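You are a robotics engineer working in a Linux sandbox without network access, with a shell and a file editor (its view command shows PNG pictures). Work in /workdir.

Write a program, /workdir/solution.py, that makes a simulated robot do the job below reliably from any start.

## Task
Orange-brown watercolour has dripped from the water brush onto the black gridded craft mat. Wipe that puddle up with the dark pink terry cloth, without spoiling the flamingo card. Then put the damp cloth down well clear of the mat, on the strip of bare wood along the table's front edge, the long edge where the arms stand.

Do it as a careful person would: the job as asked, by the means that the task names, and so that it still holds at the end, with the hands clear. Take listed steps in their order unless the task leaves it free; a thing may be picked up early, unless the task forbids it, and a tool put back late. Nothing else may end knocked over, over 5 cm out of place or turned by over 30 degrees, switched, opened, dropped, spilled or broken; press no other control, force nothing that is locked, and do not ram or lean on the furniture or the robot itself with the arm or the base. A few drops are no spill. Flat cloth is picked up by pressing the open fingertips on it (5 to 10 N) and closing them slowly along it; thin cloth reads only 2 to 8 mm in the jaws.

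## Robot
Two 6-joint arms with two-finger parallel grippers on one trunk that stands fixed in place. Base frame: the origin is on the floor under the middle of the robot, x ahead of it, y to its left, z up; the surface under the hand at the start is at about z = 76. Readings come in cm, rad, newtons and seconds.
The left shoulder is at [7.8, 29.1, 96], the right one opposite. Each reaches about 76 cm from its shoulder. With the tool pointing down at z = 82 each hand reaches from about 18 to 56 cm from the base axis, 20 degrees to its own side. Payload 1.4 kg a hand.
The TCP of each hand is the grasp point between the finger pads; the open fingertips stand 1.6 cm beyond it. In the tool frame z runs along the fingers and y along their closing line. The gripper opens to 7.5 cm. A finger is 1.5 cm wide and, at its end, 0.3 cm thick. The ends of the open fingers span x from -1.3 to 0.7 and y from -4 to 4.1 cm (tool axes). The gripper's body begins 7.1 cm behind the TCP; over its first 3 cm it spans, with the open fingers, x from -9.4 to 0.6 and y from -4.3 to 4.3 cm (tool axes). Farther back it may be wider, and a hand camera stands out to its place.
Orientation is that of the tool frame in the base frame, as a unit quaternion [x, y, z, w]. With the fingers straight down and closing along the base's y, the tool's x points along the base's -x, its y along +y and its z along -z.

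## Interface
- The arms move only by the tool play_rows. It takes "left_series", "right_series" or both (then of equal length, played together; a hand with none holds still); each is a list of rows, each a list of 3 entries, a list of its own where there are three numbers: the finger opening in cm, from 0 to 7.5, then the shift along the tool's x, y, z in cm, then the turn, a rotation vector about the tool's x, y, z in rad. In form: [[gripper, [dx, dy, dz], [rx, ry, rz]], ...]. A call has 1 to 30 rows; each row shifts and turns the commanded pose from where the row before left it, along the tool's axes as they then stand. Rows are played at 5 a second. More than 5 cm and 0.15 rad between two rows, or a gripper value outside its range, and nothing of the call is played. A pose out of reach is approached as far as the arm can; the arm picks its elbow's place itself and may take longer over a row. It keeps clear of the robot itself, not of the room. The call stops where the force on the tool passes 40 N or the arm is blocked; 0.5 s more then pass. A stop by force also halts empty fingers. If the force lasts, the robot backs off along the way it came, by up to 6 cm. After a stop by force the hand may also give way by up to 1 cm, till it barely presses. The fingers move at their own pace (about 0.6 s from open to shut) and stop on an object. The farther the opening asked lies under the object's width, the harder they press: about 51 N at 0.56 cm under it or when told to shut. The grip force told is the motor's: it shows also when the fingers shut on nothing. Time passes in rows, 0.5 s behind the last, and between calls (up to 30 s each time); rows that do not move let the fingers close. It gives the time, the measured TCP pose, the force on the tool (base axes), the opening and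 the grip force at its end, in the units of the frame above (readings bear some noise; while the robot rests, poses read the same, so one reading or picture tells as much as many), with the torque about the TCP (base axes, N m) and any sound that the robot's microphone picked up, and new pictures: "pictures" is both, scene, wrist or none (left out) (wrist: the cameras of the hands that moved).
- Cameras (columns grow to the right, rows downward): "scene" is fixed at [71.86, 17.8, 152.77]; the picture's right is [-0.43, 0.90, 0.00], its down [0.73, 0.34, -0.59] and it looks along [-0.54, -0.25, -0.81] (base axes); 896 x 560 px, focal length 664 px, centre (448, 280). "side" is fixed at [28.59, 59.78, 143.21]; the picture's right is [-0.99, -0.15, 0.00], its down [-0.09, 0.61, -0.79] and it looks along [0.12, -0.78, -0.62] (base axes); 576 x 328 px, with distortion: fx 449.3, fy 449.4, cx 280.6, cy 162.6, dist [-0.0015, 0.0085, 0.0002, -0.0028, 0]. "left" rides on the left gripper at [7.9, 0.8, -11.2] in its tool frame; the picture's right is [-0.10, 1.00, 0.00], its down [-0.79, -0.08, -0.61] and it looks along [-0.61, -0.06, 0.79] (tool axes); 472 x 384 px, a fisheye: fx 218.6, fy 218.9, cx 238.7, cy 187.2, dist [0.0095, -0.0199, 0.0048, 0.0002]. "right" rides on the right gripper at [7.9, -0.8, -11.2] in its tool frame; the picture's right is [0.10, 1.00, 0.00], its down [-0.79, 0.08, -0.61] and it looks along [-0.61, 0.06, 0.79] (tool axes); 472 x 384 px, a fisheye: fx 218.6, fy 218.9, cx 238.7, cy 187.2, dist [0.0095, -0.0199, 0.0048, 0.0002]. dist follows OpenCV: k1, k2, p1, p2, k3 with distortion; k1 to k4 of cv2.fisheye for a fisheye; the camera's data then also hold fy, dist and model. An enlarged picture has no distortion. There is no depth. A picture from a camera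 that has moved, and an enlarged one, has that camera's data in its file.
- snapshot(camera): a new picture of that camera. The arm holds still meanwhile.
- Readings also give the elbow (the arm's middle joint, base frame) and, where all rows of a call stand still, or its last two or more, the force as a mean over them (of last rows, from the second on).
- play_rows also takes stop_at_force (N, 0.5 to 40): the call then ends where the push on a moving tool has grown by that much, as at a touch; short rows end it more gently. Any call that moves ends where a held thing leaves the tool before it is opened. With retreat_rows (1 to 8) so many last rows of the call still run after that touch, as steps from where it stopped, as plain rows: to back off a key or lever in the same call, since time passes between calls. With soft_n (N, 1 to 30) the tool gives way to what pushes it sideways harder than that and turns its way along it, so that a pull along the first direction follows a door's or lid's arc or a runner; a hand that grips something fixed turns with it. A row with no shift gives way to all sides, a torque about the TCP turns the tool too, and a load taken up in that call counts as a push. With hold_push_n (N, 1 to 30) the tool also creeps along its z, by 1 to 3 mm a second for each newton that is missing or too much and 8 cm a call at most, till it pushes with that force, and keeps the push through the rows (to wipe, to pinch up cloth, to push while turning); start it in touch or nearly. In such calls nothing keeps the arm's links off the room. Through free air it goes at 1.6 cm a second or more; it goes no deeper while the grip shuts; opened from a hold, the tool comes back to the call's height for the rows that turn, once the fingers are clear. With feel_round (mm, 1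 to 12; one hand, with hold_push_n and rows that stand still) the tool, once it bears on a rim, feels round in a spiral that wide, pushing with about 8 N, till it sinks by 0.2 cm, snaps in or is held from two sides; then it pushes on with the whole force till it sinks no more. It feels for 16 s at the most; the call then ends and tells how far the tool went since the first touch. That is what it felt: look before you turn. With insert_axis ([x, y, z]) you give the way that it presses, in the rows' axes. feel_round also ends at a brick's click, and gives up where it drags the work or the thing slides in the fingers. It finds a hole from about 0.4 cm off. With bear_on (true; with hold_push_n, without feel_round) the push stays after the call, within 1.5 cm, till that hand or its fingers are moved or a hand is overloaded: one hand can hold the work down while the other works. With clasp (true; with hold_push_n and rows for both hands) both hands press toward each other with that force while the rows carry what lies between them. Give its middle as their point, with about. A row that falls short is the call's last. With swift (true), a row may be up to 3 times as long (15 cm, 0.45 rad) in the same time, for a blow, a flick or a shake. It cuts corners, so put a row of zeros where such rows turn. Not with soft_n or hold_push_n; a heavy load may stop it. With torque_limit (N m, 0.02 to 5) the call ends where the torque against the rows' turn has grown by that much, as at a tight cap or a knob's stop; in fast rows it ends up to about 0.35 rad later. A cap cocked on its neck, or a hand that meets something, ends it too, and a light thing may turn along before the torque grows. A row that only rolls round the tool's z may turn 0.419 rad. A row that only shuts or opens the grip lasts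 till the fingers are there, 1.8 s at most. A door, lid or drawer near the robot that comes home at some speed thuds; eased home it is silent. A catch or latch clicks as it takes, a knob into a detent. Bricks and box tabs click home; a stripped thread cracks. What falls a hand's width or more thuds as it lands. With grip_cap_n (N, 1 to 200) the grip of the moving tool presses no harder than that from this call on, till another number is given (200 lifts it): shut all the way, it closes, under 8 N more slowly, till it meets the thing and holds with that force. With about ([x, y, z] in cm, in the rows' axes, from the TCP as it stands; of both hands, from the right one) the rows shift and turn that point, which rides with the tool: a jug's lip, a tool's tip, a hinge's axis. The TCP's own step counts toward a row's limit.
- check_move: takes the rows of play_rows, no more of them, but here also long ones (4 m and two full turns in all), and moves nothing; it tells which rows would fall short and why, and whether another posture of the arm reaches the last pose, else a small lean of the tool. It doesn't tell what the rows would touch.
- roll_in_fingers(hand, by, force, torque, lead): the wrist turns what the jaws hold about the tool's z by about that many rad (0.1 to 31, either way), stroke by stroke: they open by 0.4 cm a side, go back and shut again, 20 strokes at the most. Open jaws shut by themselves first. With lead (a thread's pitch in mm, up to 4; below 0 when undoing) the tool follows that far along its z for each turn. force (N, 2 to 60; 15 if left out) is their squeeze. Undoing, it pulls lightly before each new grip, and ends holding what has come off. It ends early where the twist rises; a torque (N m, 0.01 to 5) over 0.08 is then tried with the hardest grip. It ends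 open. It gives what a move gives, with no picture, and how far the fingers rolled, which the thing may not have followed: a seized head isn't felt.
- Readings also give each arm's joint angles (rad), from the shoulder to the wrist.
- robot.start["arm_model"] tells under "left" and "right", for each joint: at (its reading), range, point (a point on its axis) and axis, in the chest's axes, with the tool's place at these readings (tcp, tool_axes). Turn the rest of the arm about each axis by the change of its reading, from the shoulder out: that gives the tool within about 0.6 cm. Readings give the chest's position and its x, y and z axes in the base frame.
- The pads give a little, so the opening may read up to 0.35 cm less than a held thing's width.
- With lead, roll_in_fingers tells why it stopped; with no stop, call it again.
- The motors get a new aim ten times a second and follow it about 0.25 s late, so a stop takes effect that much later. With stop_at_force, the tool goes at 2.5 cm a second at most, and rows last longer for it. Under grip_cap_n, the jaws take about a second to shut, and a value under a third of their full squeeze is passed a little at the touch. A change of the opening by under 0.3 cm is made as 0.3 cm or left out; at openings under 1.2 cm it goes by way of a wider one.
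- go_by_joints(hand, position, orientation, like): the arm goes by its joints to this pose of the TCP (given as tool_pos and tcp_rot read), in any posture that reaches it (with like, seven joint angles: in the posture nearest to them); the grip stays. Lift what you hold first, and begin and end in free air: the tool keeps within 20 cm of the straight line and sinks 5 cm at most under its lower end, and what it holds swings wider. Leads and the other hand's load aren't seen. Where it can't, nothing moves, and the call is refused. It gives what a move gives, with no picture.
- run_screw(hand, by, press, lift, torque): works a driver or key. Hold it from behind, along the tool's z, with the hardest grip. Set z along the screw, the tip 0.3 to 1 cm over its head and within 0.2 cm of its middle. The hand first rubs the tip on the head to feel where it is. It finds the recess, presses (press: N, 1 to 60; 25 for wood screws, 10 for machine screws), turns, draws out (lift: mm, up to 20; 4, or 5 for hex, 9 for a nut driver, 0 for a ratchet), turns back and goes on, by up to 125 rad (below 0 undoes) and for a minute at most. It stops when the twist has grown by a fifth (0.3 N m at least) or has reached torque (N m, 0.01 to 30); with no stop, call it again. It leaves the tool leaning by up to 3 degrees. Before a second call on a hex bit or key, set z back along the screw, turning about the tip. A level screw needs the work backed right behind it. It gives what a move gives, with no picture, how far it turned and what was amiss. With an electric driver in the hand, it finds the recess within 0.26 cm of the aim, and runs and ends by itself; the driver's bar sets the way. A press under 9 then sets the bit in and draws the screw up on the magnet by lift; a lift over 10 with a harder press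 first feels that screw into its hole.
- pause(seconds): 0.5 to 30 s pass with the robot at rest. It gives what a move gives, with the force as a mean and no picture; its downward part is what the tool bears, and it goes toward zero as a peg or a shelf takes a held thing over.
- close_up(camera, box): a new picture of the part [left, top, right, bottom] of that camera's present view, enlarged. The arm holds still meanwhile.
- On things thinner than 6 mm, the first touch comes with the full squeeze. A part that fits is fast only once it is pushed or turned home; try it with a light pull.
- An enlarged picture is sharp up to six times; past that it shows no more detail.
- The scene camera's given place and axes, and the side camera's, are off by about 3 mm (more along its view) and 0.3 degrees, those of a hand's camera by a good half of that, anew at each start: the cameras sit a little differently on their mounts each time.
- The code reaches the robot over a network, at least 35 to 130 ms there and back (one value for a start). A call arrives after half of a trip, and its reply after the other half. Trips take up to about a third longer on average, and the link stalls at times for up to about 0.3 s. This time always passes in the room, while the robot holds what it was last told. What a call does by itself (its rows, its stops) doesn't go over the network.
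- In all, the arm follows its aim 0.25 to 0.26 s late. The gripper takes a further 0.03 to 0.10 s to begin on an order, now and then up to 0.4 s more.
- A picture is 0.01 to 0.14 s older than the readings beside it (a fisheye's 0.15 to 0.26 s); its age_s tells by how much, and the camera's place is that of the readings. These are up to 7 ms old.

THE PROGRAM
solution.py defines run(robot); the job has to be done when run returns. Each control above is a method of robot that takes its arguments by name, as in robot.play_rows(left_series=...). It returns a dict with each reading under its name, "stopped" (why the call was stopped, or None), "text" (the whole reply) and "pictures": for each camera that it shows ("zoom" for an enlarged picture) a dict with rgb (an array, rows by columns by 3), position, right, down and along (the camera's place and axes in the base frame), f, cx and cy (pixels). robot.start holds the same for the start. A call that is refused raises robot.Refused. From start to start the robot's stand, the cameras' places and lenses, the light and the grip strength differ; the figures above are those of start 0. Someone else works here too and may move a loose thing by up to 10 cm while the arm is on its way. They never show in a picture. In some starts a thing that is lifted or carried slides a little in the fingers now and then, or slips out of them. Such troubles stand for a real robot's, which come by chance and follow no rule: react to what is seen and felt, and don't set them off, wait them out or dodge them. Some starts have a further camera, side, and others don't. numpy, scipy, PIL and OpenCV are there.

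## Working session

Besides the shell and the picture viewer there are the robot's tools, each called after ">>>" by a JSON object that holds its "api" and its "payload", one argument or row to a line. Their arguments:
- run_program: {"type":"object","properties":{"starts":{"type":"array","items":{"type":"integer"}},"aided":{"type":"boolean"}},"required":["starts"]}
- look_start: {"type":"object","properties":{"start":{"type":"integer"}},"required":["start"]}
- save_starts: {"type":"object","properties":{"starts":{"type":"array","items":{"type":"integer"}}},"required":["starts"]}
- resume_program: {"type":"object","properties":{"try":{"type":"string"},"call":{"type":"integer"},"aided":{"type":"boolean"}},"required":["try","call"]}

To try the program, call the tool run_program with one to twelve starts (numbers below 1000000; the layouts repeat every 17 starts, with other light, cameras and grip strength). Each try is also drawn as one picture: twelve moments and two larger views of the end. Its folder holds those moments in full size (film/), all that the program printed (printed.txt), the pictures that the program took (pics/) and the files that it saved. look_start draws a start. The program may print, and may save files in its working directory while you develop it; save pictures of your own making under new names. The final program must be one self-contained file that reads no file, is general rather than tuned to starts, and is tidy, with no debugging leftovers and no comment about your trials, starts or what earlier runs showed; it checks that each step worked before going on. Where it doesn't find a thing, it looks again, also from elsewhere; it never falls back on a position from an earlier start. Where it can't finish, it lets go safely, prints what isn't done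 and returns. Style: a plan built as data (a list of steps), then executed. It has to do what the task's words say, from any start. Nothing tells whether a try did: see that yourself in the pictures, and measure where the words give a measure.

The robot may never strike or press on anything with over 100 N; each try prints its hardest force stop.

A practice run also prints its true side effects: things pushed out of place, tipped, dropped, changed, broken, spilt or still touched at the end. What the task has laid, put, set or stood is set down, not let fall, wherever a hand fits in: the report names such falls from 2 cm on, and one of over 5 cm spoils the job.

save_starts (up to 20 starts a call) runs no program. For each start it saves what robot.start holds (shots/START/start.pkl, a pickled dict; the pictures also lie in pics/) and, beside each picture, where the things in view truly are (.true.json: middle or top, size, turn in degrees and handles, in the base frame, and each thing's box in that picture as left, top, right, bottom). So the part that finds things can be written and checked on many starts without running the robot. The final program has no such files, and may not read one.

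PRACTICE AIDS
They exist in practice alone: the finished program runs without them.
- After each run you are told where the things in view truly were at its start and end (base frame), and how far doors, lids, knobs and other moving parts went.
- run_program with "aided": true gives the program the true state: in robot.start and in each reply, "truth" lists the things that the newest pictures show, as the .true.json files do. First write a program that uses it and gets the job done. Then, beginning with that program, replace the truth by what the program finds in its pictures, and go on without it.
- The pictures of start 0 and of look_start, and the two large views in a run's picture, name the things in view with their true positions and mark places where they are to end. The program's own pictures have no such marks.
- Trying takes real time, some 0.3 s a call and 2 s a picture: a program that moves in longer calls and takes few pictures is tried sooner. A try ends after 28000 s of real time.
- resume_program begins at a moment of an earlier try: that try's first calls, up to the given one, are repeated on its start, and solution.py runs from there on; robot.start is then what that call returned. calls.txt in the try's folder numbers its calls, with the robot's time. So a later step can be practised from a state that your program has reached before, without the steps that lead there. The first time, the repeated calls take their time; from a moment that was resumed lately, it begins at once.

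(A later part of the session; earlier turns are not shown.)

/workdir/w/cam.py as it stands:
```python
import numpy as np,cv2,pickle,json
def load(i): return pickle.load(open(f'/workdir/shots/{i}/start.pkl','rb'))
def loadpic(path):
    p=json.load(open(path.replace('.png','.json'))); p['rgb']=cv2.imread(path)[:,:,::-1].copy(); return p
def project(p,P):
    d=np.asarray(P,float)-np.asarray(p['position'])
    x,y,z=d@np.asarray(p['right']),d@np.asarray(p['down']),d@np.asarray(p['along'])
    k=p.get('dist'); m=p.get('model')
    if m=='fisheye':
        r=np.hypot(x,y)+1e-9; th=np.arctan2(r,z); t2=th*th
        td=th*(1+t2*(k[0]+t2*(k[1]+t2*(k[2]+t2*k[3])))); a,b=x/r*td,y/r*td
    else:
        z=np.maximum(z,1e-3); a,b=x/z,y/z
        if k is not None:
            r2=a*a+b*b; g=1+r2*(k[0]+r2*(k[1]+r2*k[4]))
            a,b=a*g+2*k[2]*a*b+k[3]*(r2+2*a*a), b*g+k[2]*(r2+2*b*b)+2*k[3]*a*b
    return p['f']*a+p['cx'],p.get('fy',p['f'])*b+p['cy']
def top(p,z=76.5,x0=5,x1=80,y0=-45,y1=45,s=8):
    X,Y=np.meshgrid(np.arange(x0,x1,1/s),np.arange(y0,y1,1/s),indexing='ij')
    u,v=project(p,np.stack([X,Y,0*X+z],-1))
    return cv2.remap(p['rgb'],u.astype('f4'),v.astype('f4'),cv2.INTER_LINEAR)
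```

View /workdir/w/t.png

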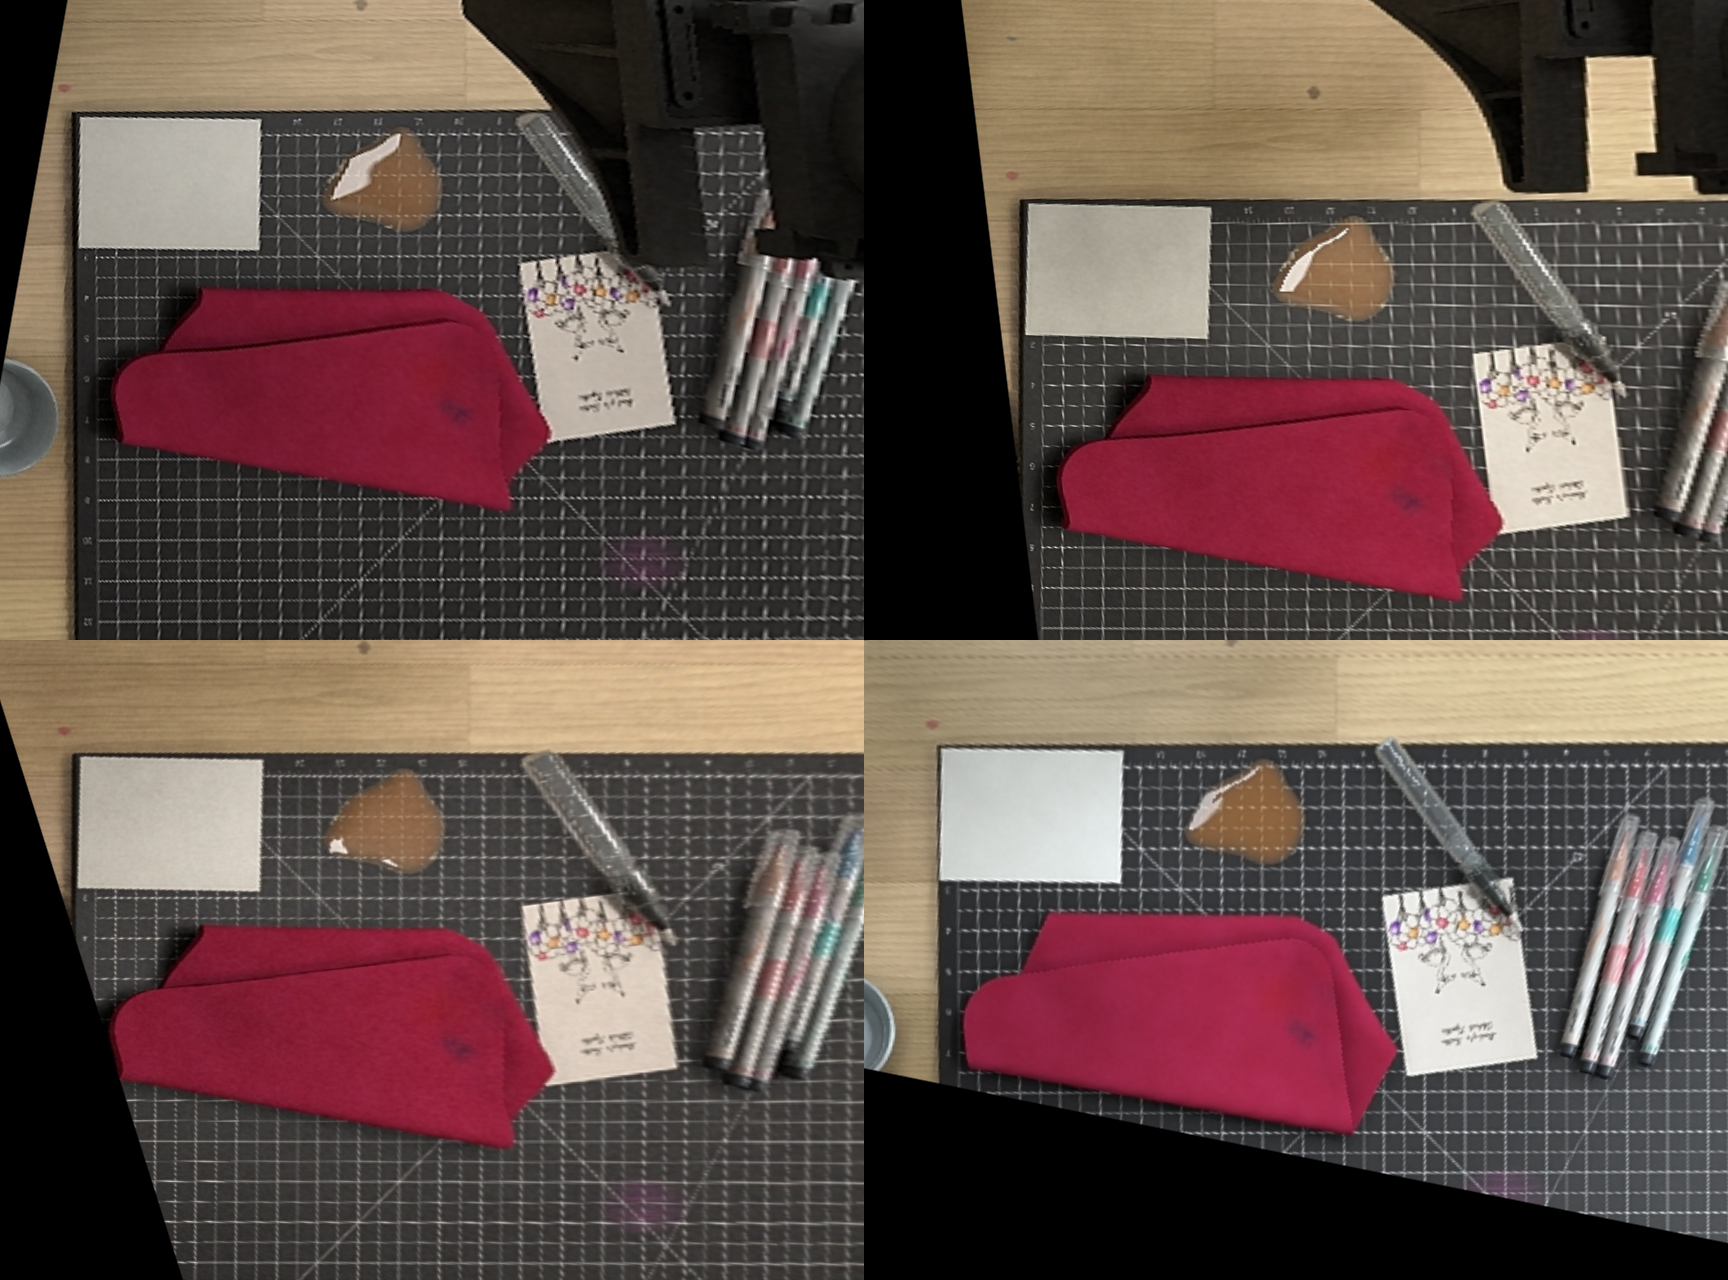

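```bash
cd /workdir/w; cat > kin.py <<'E'
from cam import *
from scipy.spatial.transform import Rotation as Rot
from scipy.optimize import least_squares
def fk(m,q):
    R=np.eye(3);t=np.zeros(3)
    for a,p,q0,qq in zip(m['axis'],m['point'],m['at'],q):
        r=Rot.from_rotvec(np.array(a)*(qq-q0)).as_matrix(); p=np.array(p)
        t=t+R@(p-r@p); R=R@r
    return R@np.array(m['tcp'])+t+[0,0,96], R@np.array(m['tool_axes']).T
def ori(yaw,tilt):
    return (Rot.from_euler('z',yaw,degrees=True)*Rot.from_euler('y',180-tilt,degrees=True)).as_matrix()
def ik(m,P,R):
    idx=[0,1,3,4,5,6]; rg=np.array(m['range'])[idx]
    def f(x):
        q=np.zeros(7);q[idx]=x;p,r=fk(m,q)
        return np.r_[p-P,20*Rot.from_matrix(r@R.T).as_rotvec()]
    s=least_squares(f,np.array(m['at'])[idx],bounds=(rg[:,0],rg[:,1]))
    return np.linalg.norm(s.fun),s.x
if __name__=='__main__':
    M=load(0)['arm_model']
    print(ori(0,20).round(2))
    for P in [(54,-2,78),(59,-2,78),(59,-10,78),(46.6,2.2,78),(22,2,78)]:
        print(P)
        for yaw in (-90,-60,-30,0,30,60,90,120):
            o=[]
            for tilt in (0,10,20,30,40):
                e,q=ik(M['right'],np.array(P),ori(yaw,tilt)); o.append('%4.1f(el %.2f)'%(e,q[2]))
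            print('  yaw',yaw,*o)
E
python3 kin.py
```

```text
[[-0.94  0.    0.34]
 [ 0.    1.    0.  ]
 [-0.34  0.   -0.94]]
(54, -2, 78)
  yaw -90  0.1(el 0.24)  1.5(el 0.24)  3.1(el 0.24)  4.8(el 0.25)  6.5(el 0.29)
  yaw -60  1.5(el 0.24)  1.5(el 0.24)  1.5(el 0.24)  1.8(el 0.24)  2.1(el 0.24)
  yaw -30  2.9(el 0.24)  1.5(el 0.24)  0.2(el 0.24)  0.0(el 0.74)  0.0(el 0.97)
  yaw 0  3.9(el 0.24)  1.6(el 0.24)  0.0(el 0.67)  0.0(el 1.11)  0.0(el 1.39)
  yaw 30  4.3(el 0.24)  1.6(el 0.24)  0.0(el 0.77)  0.0(el 1.21)  0.0(el 1.51)
  yaw 60  3.9(el 0.24)  1.6(el 0.24)  0.0(el 0.68)  0.0(el 1.12)  0.0(el 1.39)
  yaw 90  2.9(el 0.24)  1.5(el 0.24)  0.2(el 0.24)  0.0(el 0.75)  0.0(el 0.98)
  yaw 120  1.6(el 0.24)  1.5(el 0.24)  1.5(el 0.24)  1.7(el 0.24)  2.0(el 0.24)
(59, -2, 78)
  yaw -90  3.0(el 0.24)  4.2(el 0.24)  5.5(el 0.24)  6.9(el 0.24)  8.3(el 0.24)
  yaw -60  4.4(el 0.24)  4.2(el 0.24)  4.1(el 0.24)  4.2(el 0.24)  4.3(el 0.24)
  yaw -30  5.8(el 0.24)  4.3(el 0.24)  2.8(el 0.24)  1.5(el 0.24)  0.3(el 0.24)
  yaw 0  6.7(el 0.24)  4.3(el 0.24)  1.9(el 0.24)  0.0(el 0.56)  0.0(el 1.05)
  yaw 30  7.0(el 0.24)  4.3(el 0.24)  1.6(el 0.24)  0.0(el 0.74)  0.0(el 1.18)
  yaw 60  6.6(el 0.24)  4.3(el 0.24)  2.0(el 0.24)  0.0(el 0.47)  0.0(el 1.01)
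  yaw 90  5.6(el 0.24)  4.3(el 0.24)  3.0(el 0.24)  1.8(el 0.24)  0.8(el 0.24)
  yaw 120  4.2(el 0.24)  4.2(el 0.24)  4.3(el 0.24)  4.6(el 0.24)  4.9(el 0.24)
(59, -10, 78)
  yaw -90  1.2(el 0.24)  2.1(el 0.24)  3.1(el 0.24)  4.2(el 0.24)  5.5(el 0.24)
  yaw -60  2.7(el 0.24)  2.2(el 0.24)  1.8(el 0.24)  1.5(el 0.24)  1.4(el 0.24)
  yaw -30  4.0(el 0.24)  2.2(el 0.24)  0.5(el 0.24)  0.0(el 0.76)  0.0(el 1.05)
  yaw 0  4.8(el 0.24)  2.3(el 0.24)  0.0(el 0.50)  0.0(el 1.07)  0.0(el 1.38)
  yaw 30  4.9(el 0.24)  2.3(el 0.24)  0.0(el 0.56)  0.0(el 1.11)  0.0(el 1.42)
  yaw 60  4.4(el 0.24)  2.2(el 0.24)  0.1(el 0.24)  0.0(el 0.92)  0.0(el 1.22)
  yaw 90  3.2(el 0.24)  2.2(el 0.24)  1.3(el 0.24)  0.5(el 0.24)  0.0(el 0.46)
  yaw 120  1.8(el 0.24)  2.1(el 0.24)  2.6(el 0.24)  3.3(el 0.24)  4.0(el 0.24)
(46.6, 2.2, 78)
  yaw -90  1.9(el 1.00)  2.8(el 0.72)  4.0(el 0.38)  5.5(el 0.42)  7.3(el 0.46)
  yaw -60  0.0(el 0.79)  0.0(el 0.71)  0.0(el 0.56)  0.2(el 0.30)  1.1(el 0.36)
  yaw -30  0.2(el 0.24)  0.0(el 0.70)  0.0(el 0.91)  0.0(el 1.05)  0.0(el 1.15)
  yaw 0  1.3(el 0.24)  0.0(el 0.69)  0.0(el 1.09)  0.0(el 1.36)  0.0(el 1.57)
  yaw 30  1.9(el 0.24)  0.0(el 0.68)  0.0(el 1.17)  0.0(el 1.48)  0.0(el 1.73)
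  yaw 60  1.7(el 0.24)  0.0(el 0.68)  0.0(el 1.15)  0.0(el 1.45)  0.0(el 1.68)
  yaw 90  0.9(el 0.24)  0.0(el 0.69)  0.0(el 1.02)  0.0(el 1.25)  0.0(el 1.42)
  yaw 120  0.0(el 0.55)  0.0(el 0.70)  0.0(el 0.78)  0.0(el 0.82)  0.0(el 0.82)
(22, 2, 78)
  yaw -90  8.2(el 2.08)  9.2(el 1.94) 10.3(el 1.80) 11.5(el 1.65) 12.7(el 1.48)
  yaw -60  0.0(el 2.04)  1.0(el 1.93)  2.4(el 1.82)  3.9(el 1.72)  5.5(el 1.62)
  yaw -30  0.0(el 1.93)  0.0(el 1.93)  0.0(el 1.90)  0.0(el 1.86)  0.0(el 1.79)
  yaw 0  0.0(el 1.81)  0.0(el 1.92)  0.0(el 2.01)  0.0(el 2.09)  0.0(el 2.14)
  yaw 30  0.0(el 1.73)  0.0(el 1.92)  0.0(el 2.09)  0.0(el 2.26)  0.0(el 2.40)
  yaw 60  0.0(el 1.69)  0.0(el 1.92)  0.0(el 2.13)  0.0(el 2.32)  0.0(el 2.50)
  yaw 90  0.0(el 1.71)  0.0(el 1.92)  0.0(el 2.11)  0.0(el 2.28)  0.0(el 2.44)
  yaw 120  0.0(el 1.79)  0.0(el 1.92)  0.0(el 2.03)  0.0(el 2.13)  0.0(el 2.22)
```

```bash
cd /workdir/w; cat > lib0.py <<'E'
import numpy as np, cv2, time
from scipy.spatial.transform import Rotation as Rot
np.set_printoptions(precision=2, suppress=True, linewidth=200)
def ori(yaw,tilt):
    return Rot.from_euler('z',yaw,degrees=True)*Rot.from_euler('y',180-tilt,degrees=True)
class Arm:
    def __init__(s,robot,hand):
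        s.robot=robot; s.hand=hand; s.r=robot.start
        s.p=s.pos.copy(); s.R=s.rot; s.g=min(7.5,s.r[hand+'_opening'])
        if s.g<3: s.g=0
    @property
    def pos(s): return np.array(s.r[s.hand+'_tool_pos'])
    @property
    def rot(s): return Rot.from_quat(s.r[s.hand+'_tcp_rot'])
    def log(s,tag):
        r=s.r;h=s.hand
        print(f"{tag} t={r['t']:.1f} cmd={s.p} pos={s.pos} dr={np.degrees((s.rot*s.R.inv()).as_rotvec())} F={r[h+'_wrist_force']} op={r[h+'_opening']} gf={r[h+'_grasp_force']} stop={r['stopped']}")
        for t in r.get('truth') or []:
            if t['name']=='terry cloth': print('   cloth',{k:v for k,v in t.items() if k not in('name','box')}); break
    def rows(s,p=None,R=None,g=None,step=2.5,n=None):
        p=s.p if p is None else np.array(p,float); R=s.R if R is None else R; g=s.g if g is None else g
        w=(s.R.inv()*R).as_rotvec()
        n=n or int(max(1,np.ceil(np.linalg.norm(p-s.p)/step),np.ceil(np.linalg.norm(w)/0.1)))
        out=[]
        for i in range(n):
            Ri=s.R*Rot.from_rotvec(w*i/n)
            out.append([float(s.g+(g-s.g)*(i+1)/n),Ri.inv().apply((p-s.p)/n).tolist(),(w/n).tolist()])
        s.p,s.R,s.g=p,R,g
        return out
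    def play(s,rows,tag='',**k):
        for i in range(0,len(rows),30):
            kk=dict(k)
            if i+30<len(rows): kk.pop('pictures',None)
            s.r=s.robot.play_rows(**{s.hand+'_series':rows[i:i+30]},**kk)
            if s.r['stopped']: break
        s.log(tag); return s.r
    def go(s,p=None,R=None,g=None,step=2.5,n=None,tag='',**k):
        return s.play(s.rows(p,R,g,step,n),tag,**k)
    def sync(s): s.p=s.pos; s.R=s.rot
E
cat > e1.py <<'E'
def run(robot):
    L=Arm(robot,'left'); A=Arm(robot,'right')
    L.go([25,35,100],ori(0,10),tag='parkL')
    A.go([25,-35,100],ori(0,10),tag='parkR',pictures='both')
    print(A.r['text'])
    A.go(n=2,tag='still'); A.go(n=2,tag='still'); A.go(n=2,tag='still')
    A.go([53.5,-2,86],ori(0,28),tag='above',pictures='both')
    A.go(n=2,tag='still')
    A.go([53.5,-2,82],tag='near')
    for z in (81,80,79.5,79):
        A.go([53.5,-2,z],step=0.4,tag='down')
    A.go(n=10,hold_push_n=7,tag='push',pictures='both')
    print(A.r['text'])
    A.go(g=0,n=15,hold_push_n=7,tag='close',pictures='both')
    print(A.r['text'])
    A.go(n=3,tag='still')
    A.go(A.p+[0,0,6],step=1,tag='lift',pictures='both')
    A.go(A.p+[-2,0,7],step=1,tag='lift',pictures='both')
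    A.go(A.p+[-2,0,9],step=1,tag='lift',pictures='both')
    print(A.r['text'])
E
cat lib0.py e1.py > ../solution.py
```

```text
(no output)
```

>>> {"api": "run_program", "payload": {
  "starts": [3],
  "aided": true
}}

```text
start 3: the program ran to its end; ended at 34 s after 18 calls; force stops 0; side effects: terry cloth is still touched; terry cloth was laid on the spill, not wiped over it; picture: runs/002_start3/film.png
truly, at the start (base frame, cm): terry cloth middle [54.4, -1.8, 77.2], its own corners [[55.6, 7.7, 76.8], [52.9, -6.9, 76.8], [53.1, -15.2, 77.2], [50.5, 5.9, 78.1]], 52% lying open; table front strip top [22.5, 8.0, 76.0], turned -90.0 degrees; blank white card middle [41.7, -11.6, 76.5], its own corners [[37.5, -17.2, 76.5], [45.7, -17.3, 76.5], [45.9, -6.0, 76.5], [37.7, -5.9, 76.5]], 100% lying open; sponge middle [43.0, -27.5, 77.6]; water brush middle [41.4, 13.1, 77.2], turned 147.0 degrees; brush head middle [47.0, 17.2, 77.2], turned 151.0 degrees; pen cap middle [44.6, 25.0, 77.1], turned -103.0 degrees; ink mixing dish middle [55.5, -23.5, 77.3], turned -90.0 degrees; pen cap middle [45.6, 26.1, 77.1], turned 74.0 degrees; pen cap middle [46.0, 27.5, 77.1], turned -95.0 degrees; pen cap middle [43.6, 29.6, 77.1], turned -105.0 degrees; flamingo card middle [51.9, 15.2, 76.5], its own corners [[45.7, 18.5, 76.5], [46.8, 10.4, 76.5], [58.0, 11.9, 76.5], [56.9, 20.0, 76.5]], 100% lying open; melon brush pen middle [49.9, 23.6, 77.0], turned -103.0 degrees; pen cap middle [45.3, 30.4, 77.1], turned 72.0 degrees; rosehip brush pen middle [51.0, 24.7, 77.0], turned 74.0 degrees; harbour brush pen middle [48.9, 28.0, 77.0], turned -105.0 degrees
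truly, at the end (base frame, cm): terry cloth middle [52.7, -1.9, 92.1], its own corners [[50.7, -2.1, 84.6], [49.9, -2.1, 91.6], [49.6, -4.5, 86.0], [49.0, 1.0, 91.4]], 13% lying open; table front strip top [22.5, 8.0, 76.0], turned -90.0 degrees; glass craft mat middle [55.0, 7.9, 76.2], turned -90.0 degrees; blank white card middle [41.7, -11.6, 76.5], its own corners [[37.5, -17.2, 76.5], [45.7, -17.3, 76.5], [45.9, -6.0, 76.5], [37.7, -5.9, 76.5]], 100% lying open; flamingo card middle [51.9, 15.2, 76.5], its own corners [[45.7, 18.5, 76.5], [46.8, 10.4, 76.5], [58.0, 11.9, 76.5], [56.9, 20.0, 76.5]], 100% lying open; water brush middle [41.4, 13.1, 77.2], turned 147.0 degrees; brush head middle [47.0, 17.2, 77.2], turned 151.0 degrees; ink mixing dish middle [55.5, -23.5, 77.3], turned -90.0 degrees; pen cap middle [43.6, 29.6, 77.1], turned -105.0 degrees; pen cap middle [45.3, 30.4, 77.1], turned 72.0 degrees; blue card middle [43.5, 43.5, 76.0], its own corners [[37.6, 47.2, 76.0], [38.1, 39.0, 76.0], [49.4, 39.8, 76.0], [48.9, 48.0, 76.0]], 100% lying open; pen cap middle [44.6, 25.0, 77.1], turned -103.0 degrees; pen cap middle [46.0, 27.5, 77.1], turned -95.0 degrees; pen cap middle [45.6, 26.1, 77.1], turned 74.0 degrees; melon brush pen middle [49.9, 23.6, 77.0], turned -103.0 degrees; bead dish middle [79.0, -4.0, 77.6], turned -90.0 degrees
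9, 106.31]
right joints allow a turn about the tool's z of: [1.571, -2.618]
chest position: [-0.02, -0.01, 96.01]
chest axes: [[1.0, 0.0, 0.0002], [0.0, 1.0, 0.0], [-0.0002, 0.0, 1.0]]
still t=27.3 cmd=[53.5 -2.  79. ] pos=[58.25 -0.27 78.57] dr=[ 3.14 -5.97  0.19] F=[-6.4, -1.6, 8.6] op=0.86 gf=34.9 stop=None
   cloth {'centre': [58.7, 0.0, 77.7], 'corners': [[64.7, 8.7, 77.0], [59.0, 9.9, 77.6], [53.2, -3.7, 77.6], [59.4, -10.8, 77.1]], 'top_z': 80.5, 'own_corners': [[58.7, 7.0, 76.8], [57.4, -2.0, 76.7], [55.3, -9.4, 77.5], [55.6, 3.7, 79.3]], 'lies_open': 0.36}
lift t=29.0 cmd=[53.5 -2.  85. ] pos=[56.24 -1.62 79.19] dr=[-0.06 -0.38  0.22] F=[2.4, 1.9, -1.1] op=0.85 gf=35.2 stop=None
   cloth {'centre': [56.6, -1.4, 77.8], 'corners': [[62.5, 7.2, 77.0], [56.9, 8.4, 77.6], [51.3, -7.3, 78.1], [58.8, -12.0, 77.1]], 'top_z': 81.1, 'own_corners': [[56.5, 5.5, 76.8], [55.1, -3.5, 76.7], [54.5, -11.3, 77.3], [53.4, 2.2, 79.4]], 'lies_open': 0.37}
lift t=31.2 cmd=[51.5 -2.  92. ] pos=[54.43 -2.23 85.99] dr=[-0.31  0.34  0.28] F=[3.2, 2.1, -2.0] op=0.85 gf=33.9 stop=None
   cloth {'centre': [54.6, -2.4, 81.9], 'corners': [[61.0, 2.7, 76.9], [55.4, 4.2, 77.2], [48.1, -5.5, 81.0], [54.9, -9.8, 77.2]], 'top_z': 87.9, 'own_corners': [[54.9, 1.1, 76.8], [51.8, -3.0, 81.1], [51.4, -7.8, 76.9], [50.5, -0.3, 80.8]], 'lies_open': 0.23}
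lift t=33.8 cmd=[ 49.5  -2.  101. ] pos=[52.43 -1.87 96.46] dr=[ 0.89 -0.49  0.22] F=[-4.9, -3.3, -2.1] op=0.85 gf=34.7 stop=None
   cloth {'centre': [52.7, -1.9, 92.1], 'corners': [[58.2, -3.1, 95.6], [58.4, 1.7, 86.8], [46.8, 0.8, 94.5], [46.5, -5.2, 91.2]], 'top_z': 98.5, 'own_corners': [[50.7, -2.0, 84.6], [50.0, -2.0, 91.6], [49.6, -4.5, 86.0], [49.0, 1.1, 91.4]], 'lies_open': 0.13}
t: 33.8
left_tool_pos: [25.21, 34.98, 99.89]
left_tcp_rot: [-0.003, 0.996, 0.003, 0.087]
left_wrist_force: [1.6, -0.8, -0.8]
left_moment: [0.03, -0.02, 0.05]
left_opening: 7.51
left_grasp_force: 0.0
left_joint angles: [-0.234, -0.272, 0.0, 1.967, 1.276, 1.536, -0.225]
left_elbow: [1.09, 28.8, 121.38]
right_tool_pos: [52.43, -1.87, 96.46]
right_tcp_rot: [0.0, 0.969, 0.008, 0.246]
right_wrist_force: [-4.9, -3.3, -2.1]
right_moment: [0.09, -0.05, 0.05]
right_opening: 0.85
right_grasp_force: 34.7
right_joint angles: [0.581, 1.026, 0.0, 0.368, 1.316, 1.824, 0.527]
right_elbow: [26.51, -16.5, 109.71]
right joints allow a turn about the tool's z of: [1.396, 0.0]
chest position: [0.0, -0.01, 96.01]
chest axes: [[1.0, 0.0, 0.0], [0.0, 1.0, 0.0], [0.0, 0.0, 1.0]]
```

```bash
cd /workdir; ls runs runs/002_start3 runs/002_start3/pics; grep -E "^(park|still|above|near|down|push|close|lift)|push|hold" runs/002_start3/printed.txt | cut -c1-220; head -30 runs/002_start3/calls.txt | cut -c1-160
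```

```text
runs:
002_start3

runs/002_start3:
calls.txt
film
film.png
pics
printed.txt
solution.py

runs/002_start3/pics:
000_left.json
000_left.png
000_right.json
000_right.png
000_scene.json
000_scene.png
000_side.json
000_side.png
002_right.json
002_right.png
002_scene.json
002_scene.png
006_right.json
006_right.png
006_scene.json
006_scene.png
014_right.json
014_right.png
014_scene.json
014_scene.png
015_right.json
015_right.png
015_scene.json
015_scene.png
017_right.json
017_right.png
017_scene.json
017_scene.png
018_right.json
018_right.png
018_scene.json
018_scene.png
019_right.json
019_right.png
019_scene.json
019_scene.png
parkL t=2.6 cmd=[ 25.  35. 100.] pos=[25.26 34.92 99.94] dr=[0.31 0.02 0.37] F=[1.1, -0.5, 0.6] op=7.51 gf=0.1 stop=None
parkR t=4.9 cmd=[ 25. -35. 100.] pos=[ 25.34 -35.09 100.23] dr=[-0.44 -0.33 -0.27] F=[1.5, 1.0, 1.5] op=7.51 gf=0.2 stop=None
still t=5.9 cmd=[ 25. -35. 100.] pos=[ 25.34 -35.09 100.23] dr=[-0.55 -0.33 -0.28] F=[2.5, 1.0, 2.3] op=7.51 gf=0.1 stop=None
still t=6.9 cmd=[ 25. -35. 100.] pos=[ 25.34 -35.09 100.23] dr=[-0.55 -0.33 -0.28] F=[2.2, -0.2, 1.7] op=7.51 gf=0.0 stop=None
still t=7.8 cmd=[ 25. -35. 100.] pos=[ 25.33 -35.09 100.22] dr=[-0.44 -0.33 -0.27] F=[2.0, 1.0, 1.2] op=7.51 gf=0.0 stop=None
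above t=12.2 cmd=[53.5 -2.  86. ] pos=[53.66 -1.85 86.56] dr=[ 0.5  -0.24  0.36] F=[-10.1, -7.4, -0.4] op=7.51 gf=0.1 stop=None
still t=13.2 cmd=[53.5 -2.  86. ] pos=[53.66 -1.83 86.58] dr=[ 0.5  -0.24  0.36] F=[-6.8, -5.3, -1.2] op=7.51 gf=0.0 stop=None
near t=14.2 cmd=[53.5 -2.  82. ] pos=[53.75 -1.71 82.94] dr=[ 0.5  -0.24  0.36] F=[4.9, 2.2, 1.3] op=7.51 gf=0.1 stop=None
down t=15.4 cmd=[53.5 -2.  81. ] pos=[53.71 -1.74 81.83] dr=[ 0.61 -0.24  0.39] F=[-3.1, -3.3, 1.0] op=7.51 gf=0.0 stop=None
down t=16.6 cmd=[53.5 -2.  80. ] pos=[53.64 -1.75 80.85] dr=[ 0.5  -0.13  0.36] F=[-1.2, -1.3, 1.5] op=7.51 gf=0.1 stop=None
down t=17.5 cmd=[53.5 -2.  79.5] pos=[53.66 -1.74 80.35] dr=[ 0.5  -0.24  0.36] F=[1.6, 0.0, 2.5] op=7.51 gf=0.1 stop=None
down t=18.5 cmd=[53.5 -2.  79. ] pos=[53.65 -1.75 79.87] dr=[ 0.5  -0.24  0.36] F=[-1.2, -1.0, 2.4] op=7.51 gf=0.0 stop=None
push t=21.1 cmd=[53.5 -2.  79. ] pos=[55.61 -0.95 78.7 ] dr=[ 1.64 -2.27  0.05] F=[-11.6, -7.3, 5.4] op=7.49 gf=0.1 stop=None
close t=26.1 cmd=[53.5 -2.  79. ] pos=[58.25 -0.27 78.57] dr=[ 3.14 -5.97  0.19] F=[-5.8, -3.4, 8.5] op=0.86 gf=35.2 stop=None
still t=27.3 cmd=[53.5 -2.  79. ] pos=[58.25 -0.27 78.57] dr=[ 3.14 -5.97  0.19] F=[-6.4, -1.6, 8.6] op=0.86 gf=34.9 stop=None
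lift t=29.0 cmd=[53.5 -2.  85. ] pos=[56.24 -1.62 79.19] dr=[-0.06 -0.38  0.22] F=[2.4, 1.9, -1.1] op=0.85 gf=35.2 stop=None
lift t=31.2 cmd=[51.5 -2.  92. ] pos=[54.43 -2.23 85.99] dr=[-0.31  0.34  0.28] F=[3.2, 2.1, -2.0] op=0.85 gf=33.9 stop=None
lift t=33.8 cmd=[ 49.5  -2.  101. ] pos=[52.43 -1.87 96.46] dr=[ 0.89 -0.49  0.22] F=[-4.9, -3.3, -2.1] op=0.85 gf=34.7 stop=None
1 2.6 s play_rows
2 4.9 s play_rows
3 5.9 s play_rows
4 6.9 s play_rows
5 7.8 s play_rows
6 12.2 s play_rows
7 13.2 s play_rows
8 14.2 s play_rows
9 15.4 s play_rows
10 16.6 s play_rows
11 17.5 s play_rows
12 18.5 s play_rows
13 21.1 s play_rows
14 26.1 s play_rows
15 27.3 s play_rows
16 29.0 s play_rows
17 31.2 s play_rows
18 33.8 s play_rows
```

View /workdir/runs/002_start3/film.png

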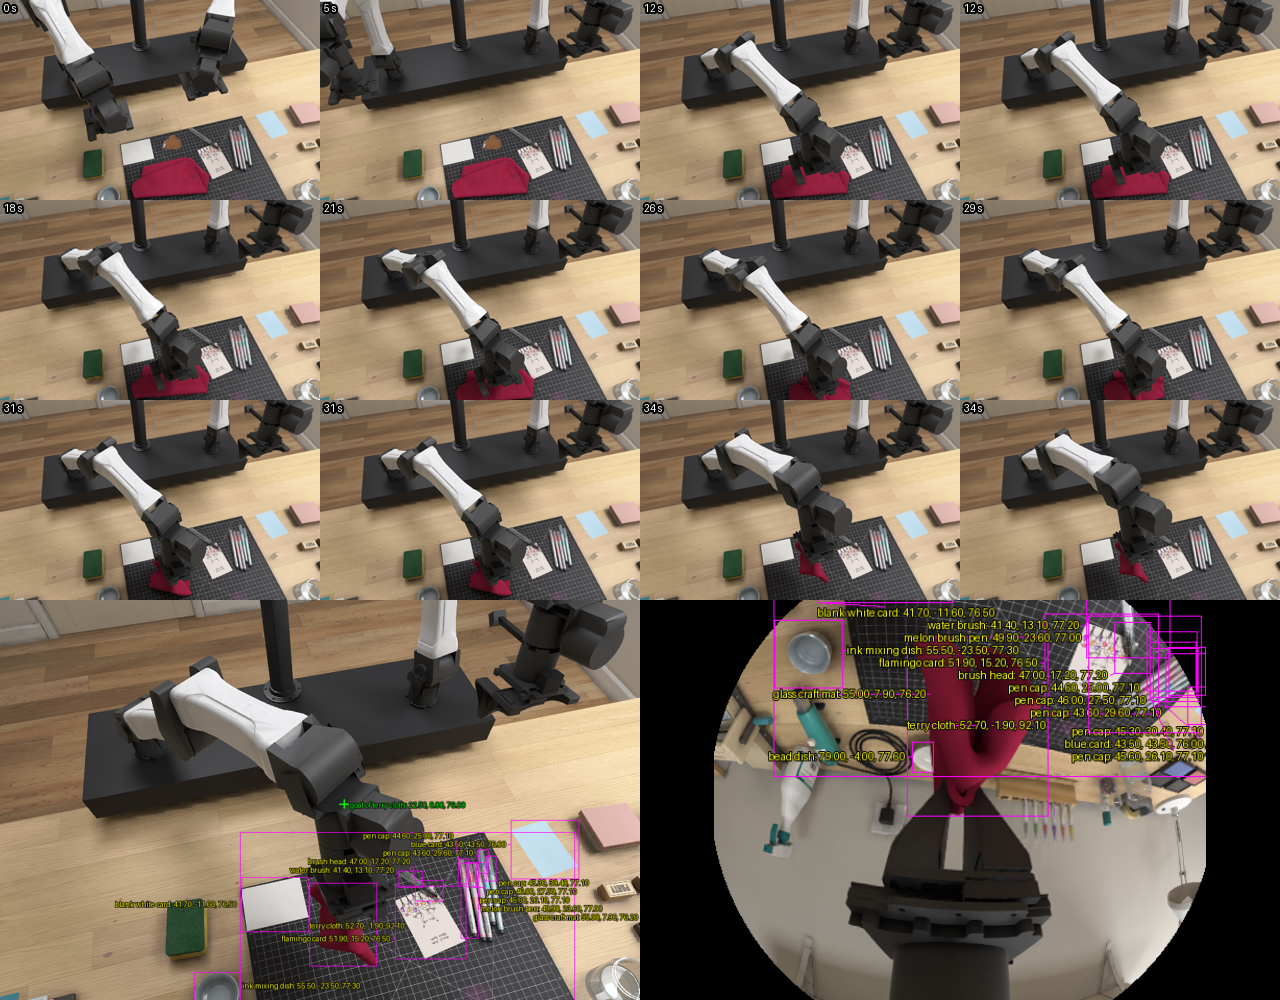

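```bash
cd /workdir/w; cat >> lib0.py <<'E'
def project(p,P):
    d=np.asarray(P,float)-np.asarray(p['position'])
    x,y,z=d@np.asarray(p['right']),d@np.asarray(p['down']),d@np.asarray(p['along'])
    return p['f']*x/z+p['cx'],p['f']*y/z+p['cy']
def zoom(robot,cams,name,P,r=18):
    p=cams[name]; u,v=project(p,P); h=p['f']*r/np.linalg.norm(np.array(P)-p['position']); H,W=p['rgb'].shape[:2]
    box=[max(0,u-h*1.3),max(0,v-h),min(W,u+h*1.3),min(H,v+h)]
    return robot.close_up(camera=name,box=[int(b) for b in box])['pictures']['zoom']
class Sheet:
    def __init__(s,robot,names=('scene','side')):
        s.robot=robot; s.names=names; s.cams={n:robot.snapshot(camera=n)['pictures'][n] for n in names}; s.ims=[]
    def add(s,im,tag):
        h,w=im.shape[:2]; k=min(400/w,300/h); im=cv2.resize(im,None,fx=k,fy=k,interpolation=cv2.INTER_AREA)[:300,:400]
        o=np.zeros((300,400,3),'u1'); o[:im.shape[0],:im.shape[1]]=im; cv2.putText(o,tag,(5,18),0,0.6,(0,255,0),2); s.ims.append(o)
        ims=s.ims+[o*0]*(-len(s.ims)%4)
        cv2.imwrite('sheet.jpg',np.vstack([np.hstack(ims[i:i+4]) for i in range(0,len(ims),4)])[:,:,::-1])
    def shot(s,P,tag,r=18,hand=None,names=None):
        for n in names or s.names: s.add(zoom(s.robot,s.cams,n,P,r)['rgb'],tag)
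        if hand: s.add(s.robot.snapshot(camera=hand)['pictures'][hand]['rgb'],tag)
E
cat > e2.py <<'E'
def run(robot):
    L=Arm(robot,'left'); A=Arm(robot,'right'); S=Sheet(robot)
    print(robot.check_move(right_series=[[0,[0,0,-1],[0,0,0]]]))
    P=[38,2,78]
    A.go([42,2,96],ori(45,18),tag='carry')
    A.go([27,2,93],ori(90,8),tag='carry'); S.shot([32,2,84],'hang')
    A.go([27,2,89],step=1,tag='low')
    A.go([35,2,80],step=0.7,tag='lay'); S.shot(P,'lay')
    A.go([38,2,79],step=0.7,tag='lay')
    ax=A.R.inv().apply([0,0,-1]).tolist()
    try:
        A.go(n=8,hold_push_n=4,insert_axis=ax,tag='push'); print(A.r['text'][:300])
        A.go([42,2,79],step=0.5,hold_push_n=4,insert_axis=ax,tag='wipe'); print(A.r['text'][:300])
    except robot.Refused as e:
        print('refused',e); A.go([42,2,76.5],step=0.5,tag='wipe')
    S.shot(P,'wipe')
    A.go(A.p+[-2,0,18],step=1,tag='lift'); A.sync()
    S.shot(P,'lift')
    A.go([27,-8,95],tag='away'); S.shot([41.6,2.2,76.5],'after',r=9)
E
cat lib0.py e2.py > ../solution.py
```

```text
(no output)
```

>>> {"api": "resume_program", "payload": {
  "try": "002_start3",
  "call": 18,
  "aided": true
}}

```text
start 3: the program ran to its end; ended at 57 s after 22 calls; force stops 0; side effects: terry cloth is still touched; picture: runs/003_start3/film.png
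truly, at the start (base frame, cm): terry cloth middle [54.4, -1.8, 77.2], its own corners [[55.6, 7.7, 76.8], [52.9, -6.9, 76.8], [53.1, -15.2, 77.2], [50.5, 5.9, 78.1]], 52% lying open; table front strip top [22.5, 8.0, 76.0], turned -90.0 degrees; blank white card middle [41.7, -11.6, 76.5], its own corners [[37.5, -17.2, 76.5], [45.7, -17.3, 76.5], [45.9, -6.0, 76.5], [37.7, -5.9, 76.5]], 100% lying open; sponge middle [43.0, -27.5, 77.6]; water brush middle [41.4, 13.1, 77.2], turned 147.0 degrees; brush head middle [47.0, 17.2, 77.2], turned 151.0 degrees; pen cap middle [44.6, 25.0, 77.1], turned -103.0 degrees; ink mixing dish middle [55.5, -23.5, 77.3], turned -90.0 degrees; pen cap middle [45.6, 26.1, 77.1], turned 74.0 degrees; pen cap middle [46.0, 27.5, 77.1], turned -95.0 degrees; pen cap middle [43.6, 29.6, 77.1], turned -105.0 degrees; flamingo card middle [51.9, 15.2, 76.5], its own corners [[45.7, 18.5, 76.5], [46.8, 10.4, 76.5], [58.0, 11.9, 76.5], [56.9, 20.0, 76.5]], 100% lying open; melon brush pen middle [49.9, 23.6, 77.0], turned -103.0 degrees; pen cap middle [45.3, 30.4, 77.1], turned 72.0 degrees; rosehip brush pen middle [51.0, 24.7, 77.0], turned 74.0 degrees; harbour brush pen middle [48.9, 28.0, 77.0], turned -105.0 degrees
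truly, at the end (base frame, cm): terry cloth middle [27.1, -8.9, 89.8], its own corners [[26.7, -13.5, 82.7], [32.2, -12.7, 89.3], [28.6, -13.7, 85.2], [24.0, -12.8, 90.7]], 13% lying open; table front strip top [22.5, 8.0, 76.0], turned -90.0 degrees; blank white card middle [41.7, -11.6, 76.5], its own corners [[37.5, -17.2, 76.5], [45.7, -17.3, 76.5], [45.9, -6.0, 76.5], [37.7, -5.9, 76.5]], 100% lying open; pen cap middle [43.6, 29.6, 77.1], turned -105.0 degrees; water brush middle [41.4, 13.1, 77.2], turned 147.0 degrees; sponge middle [43.0, -27.5, 77.6]; pen cap middle [45.3, 30.4, 77.1], turned 72.0 degrees; blue card middle [43.5, 43.5, 76.0], its own corners [[37.6, 47.2, 76.0], [38.1, 39.0, 76.0], [49.4, 39.8, 76.0], [48.9, 48.0, 76.0]], 100% lying open; pen cap middle [44.6, 25.0, 77.1], turned -103.0 degrees; pen cap middle [46.0, 27.5, 77.1], turned -95.0 degrees; pen cap middle [45.6, 26.1, 77.1], turned 74.0 degrees; harbour brush pen middle [48.9, 28.0, 77.0], turned -105.0 degrees; lagoon brush pen middle [50.6, 28.8, 77.0], turned 72.0 degrees; brush head middle [47.0, 17.2, 77.2], turned 151.0 degrees; gift box lid middle [43.5, 58.0, 78.8], turned -94.0 degrees; melon brush pen middle [49.9, 23.6, 77.0], turned -103.0 degrees
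pos=[36.83  1.83 79.2 ] dr=[-0.78  1.3  -1.13] F=[-8.7, -6.3, 3.2] op=0.83 gf=33.7 stop=None
   cloth {'centre': [34.7, 0.8, 77.9], 'corners': [[39.9, -5.7, 78.6], [36.2, 8.0, 77.6], [26.9, 4.4, 77.0], [30.0, -4.5, 77.5]], 'top_z': 81.6, 'own_corners': [[29.6, -4.1, 76.9], [37.6, -5.4, 76.8], [35.1, -3.2, 76.3], [34.5, -2.9, 79.7]], 'lies_open': 0.25}
push t=48.2 cmd=[38.  2. 79.] pos=[36.83  1.84 79.04] dr=[-0.78  1.3  -1.13] F=[-4.4, -2.3, 5.9] op=0.85 gf=33.8 stop=None
   cloth {'centre': [34.7, 0.8, 77.8], 'corners': [[39.9, -5.7, 78.6], [36.2, 8.0, 77.5], [26.9, 4.3, 77.0], [30.1, -4.5, 77.4]], 'top_z': 81.5, 'own_corners': [[29.6, -4.1, 76.8], [37.6, -5.4, 76.8], [35.1, -3.2, 76.3], [34.6, -2.8, 79.7]], 'lies_open': 0.25}
t: 48.2
left_tool_pos: [25.17, 34.96, 99.91]
left_tcp_rot: [-0.003, 0.996, 0.002, 0.086]
left_wrist_force: [0.8, -0.7, -0.1]
left_mean force: [0.85, -0.11, 0.21]
left_moment: [0.05, -0.02, 0.07]
left_opening: 7.51
left_grasp_force: 0.0
left_joint angles: [-0.234, -0.272, 0.0, 1.967, 1.276, 1.536, -0
wipe t=50.4 cmd=[42.  2. 79.] pos=[40.36  1.82 79.21] dr=[-0.05  3.02 -1.41] F=[-5.3, -4.2, 6.9] op=0.85 gf=34.1 stop=None
   cloth {'centre': [37.9, 0.7, 78.0], 'corners': [[43.8, -5.5, 78.4], [39.8, 7.7, 78.1], [30.2, 4.0, 77.2], [33.7, -4.8, 78.0]], 'top_z': 81.7, 'own_corners': [[33.1, -4.3, 76.9], [41.3, -5.4, 76.8], [36.1, -3.5, 76.2], [38.0, -3.1, 79.6]], 'lies_open': 0.25}
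t: 50.4
left_tool_pos: [25.16, 34.96, 99.91]
left_tcp_rot: [-0.003, 0.996, 0.002, 0.086]
left_wrist_force: [1.2, -1.1, 0.5]
left_moment: [0.0, -0.02, 0.06]
left_opening: 7.51
left_grasp_force: 0.0
left_joint angles: [-0.234, -0.272, 0.0, 1.967, 1.276, 1.536, -0.225]
left_elbow: [1.02, 28.8, 121.41]

lift t=54.9 cmd=[40.  2. 97.] pos=[39.58  1.69 94.96] dr=[ 0.03  0.77 -0.6 ] F=[-3.7, -4.7, -2.1] op=0.83 gf=33.8 stop=None
   cloth {'centre': [39.8, 0.8, 90.2], 'corners': [[44.5, -3.8, 90.6], [40.5, 7.5, 92.6], [36.5, 4.3, 83.7], [38.2, -5.0, 94.1]], 'top_z': 97.3, 'own_corners': [[39.0, -3.7, 83.1], [44.6, -2.9, 89.5], [40.9, -4.0, 85.5], [36.8, -3.2, 91.1]], 'lies_open': 0.13}
away t=57.0 cmd=[27. -8. 95.] pos=[27.   -7.93 94.51] dr=[-0.81  0.48  0.12] F=[3.8, 2.8, 1.9] op=0.83 gf=33.8 stop=None
   cloth {'centre': [27.0, -8.9, 89.8], 'corners': [[28.0, -2.4, 91.5], [26.0, -2.1, 91.4], [23.6, -13.6, 87.1], [31.5, -14.0, 90.3]], 'top_z': 96.9, 'own_corners': [[24.5, -13.1, 82.6], [31.7, -13.1, 89.2], [27.9, -13.7, 85.1], [23.8, -12.7, 90.7]], 'lies_open': 0.13}
```

```bash
cd /workdir; head -12 runs/003_start3/printed.txt | cut -c1-420
```

```text
{'stopped': None, 'text': 'every row is in reach', 'every row is in reach': '', 'truth': [{'name': 'terry cloth', 'centre': [52.7, -2.1, 92.1], 'corners': [[58.2, -3.2, 95.7], [58.5, 1.4, 86.7], [46.6, 0.5, 94.4], [46.7, -5.8, 91.4]], 'top_z': 98.5, 'own_corners': [[50.8, -2.4, 84.6], [50.0, -2.4, 91.6], [49.6, -5.0, 86.1], [48.8, 0.6, 91.3]], 'lies_open': 0.14}, {'name': 'table front strip', 'top': [22.5, 8.0, 76.0]
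carry t=36.3 cmd=[42.  2. 96.] pos=[42.18  1.89 94.85] dr=[-1.21  0.3  -1.78] F=[7.8, 6.3, 1.8] op=0.83 gf=34.0 stop=None
   cloth {'centre': [42.1, 1.4, 90.2], 'corners': [[47.3, 4.7, 92.8], [46.4, 6.5, 92.6], [35.9, 0.2, 93.4], [40.4, -5.3, 90.1]], 'top_z': 97.0, 'own_corners': [[40.0, -1.1, 83.3], [40.1, -0.7, 89.9], [40.9, -3.3, 84.8], [37.2, 1.2, 90.2]], 'lies_open': 0.13}
carry t=38.7 cmd=[27.  2. 93.] pos=[27.09  1.89 92.19] dr=[-1.43  0.37 -1.84] F=[3.7, 4.8, 0.1] op=0.83 gf=33.2 stop=None
   cloth {'centre': [27.2, 1.0, 87.4], 'corners': [[29.6, 4.8, 86.8], [27.0, 8.0, 89.3], [22.1, -1.9, 90.6], [30.6, -5.2, 88.0]], 'top_z': 94.4, 'own_corners': [[25.6, -3.3, 81.0], [27.2, -2.9, 86.8], [29.7, -4.1, 82.9], [22.7, -1.1, 88.1]], 'lies_open': 0.13}
low t=40.2 cmd=[27.  2. 89.] pos=[26.98  1.81 88.99] dr=[-0.62  0.04 -1.78] F=[0.5, 1.4, 2.0] op=0.83 gf=33.7 stop=None
   cloth {'centre': [27.2, 0.8, 84.2], 'corners': [[29.4, 4.7, 83.7], [26.8, 7.9, 86.2], [22.1, -2.0, 88.4], [31.0, -5.2, 84.8]], 'top_z': 91.3, 'own_corners': [[26.3, -3.5, 77.8], [27.7, -4.0, 83.0], [29.8, -4.1, 79.7], [22.8, -1.3, 84.9]], 'lies_open': 0.13}
lay t=44.4 cmd=[35.  2. 80.] pos=[34.26  1.63 79.9 ] dr=[-1.19  0.42 -1.35] F=[-4.8, -5.0, 1.8] op=0.83 gf=33.7 stop=None
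   cloth {'centre': [32.4, 0.7, 78.1], 'corners': [[37.9, -5.7, 78.0], [34.3, 7.7, 77.9], [25.2, 4.8, 77.2], [25.7, -3.5, 78.0]], 'top_z': 82.3, 'own_corners': [[26.1, -2.9, 76.7], [36.1, -5.4, 76.4], [32.8, -3.5, 76.3], [31.7, -3.5, 79.2]], 'lies_open': 0.23}
lay t=46.0 cmd=[38.  2. 79.] pos=[36.83  1.83 79.2 ] dr=[-0.78  1.3  -1.13] F=[-8.7, -6.3, 3.2] op=0.83 gf=33.7 stop=None
   cloth {'centre': [34.7, 0.8, 77.9], 'corners': [[39.9, -5.7, 78.6], [36.2, 8.0, 77.6], [26.9, 4.4, 77.0], [30.0, -4.5, 77.5]], 'top_z': 81.6, 'own_corners': [[29.6, -4.1, 76.9], [37.6, -5.4, 76.8], [35.1, -3.2, 76.3], [34.5, -2.9, 79.7]], 'lies_open': 0.25}
push t=48.2 cmd=[38.  2. 79.] pos=[36.83  1.84 79.04] dr=[-0.78  1.3  -1.13] F=[-4.4, -2.3, 5.9] op=0.85 gf=33.8 stop=None
```

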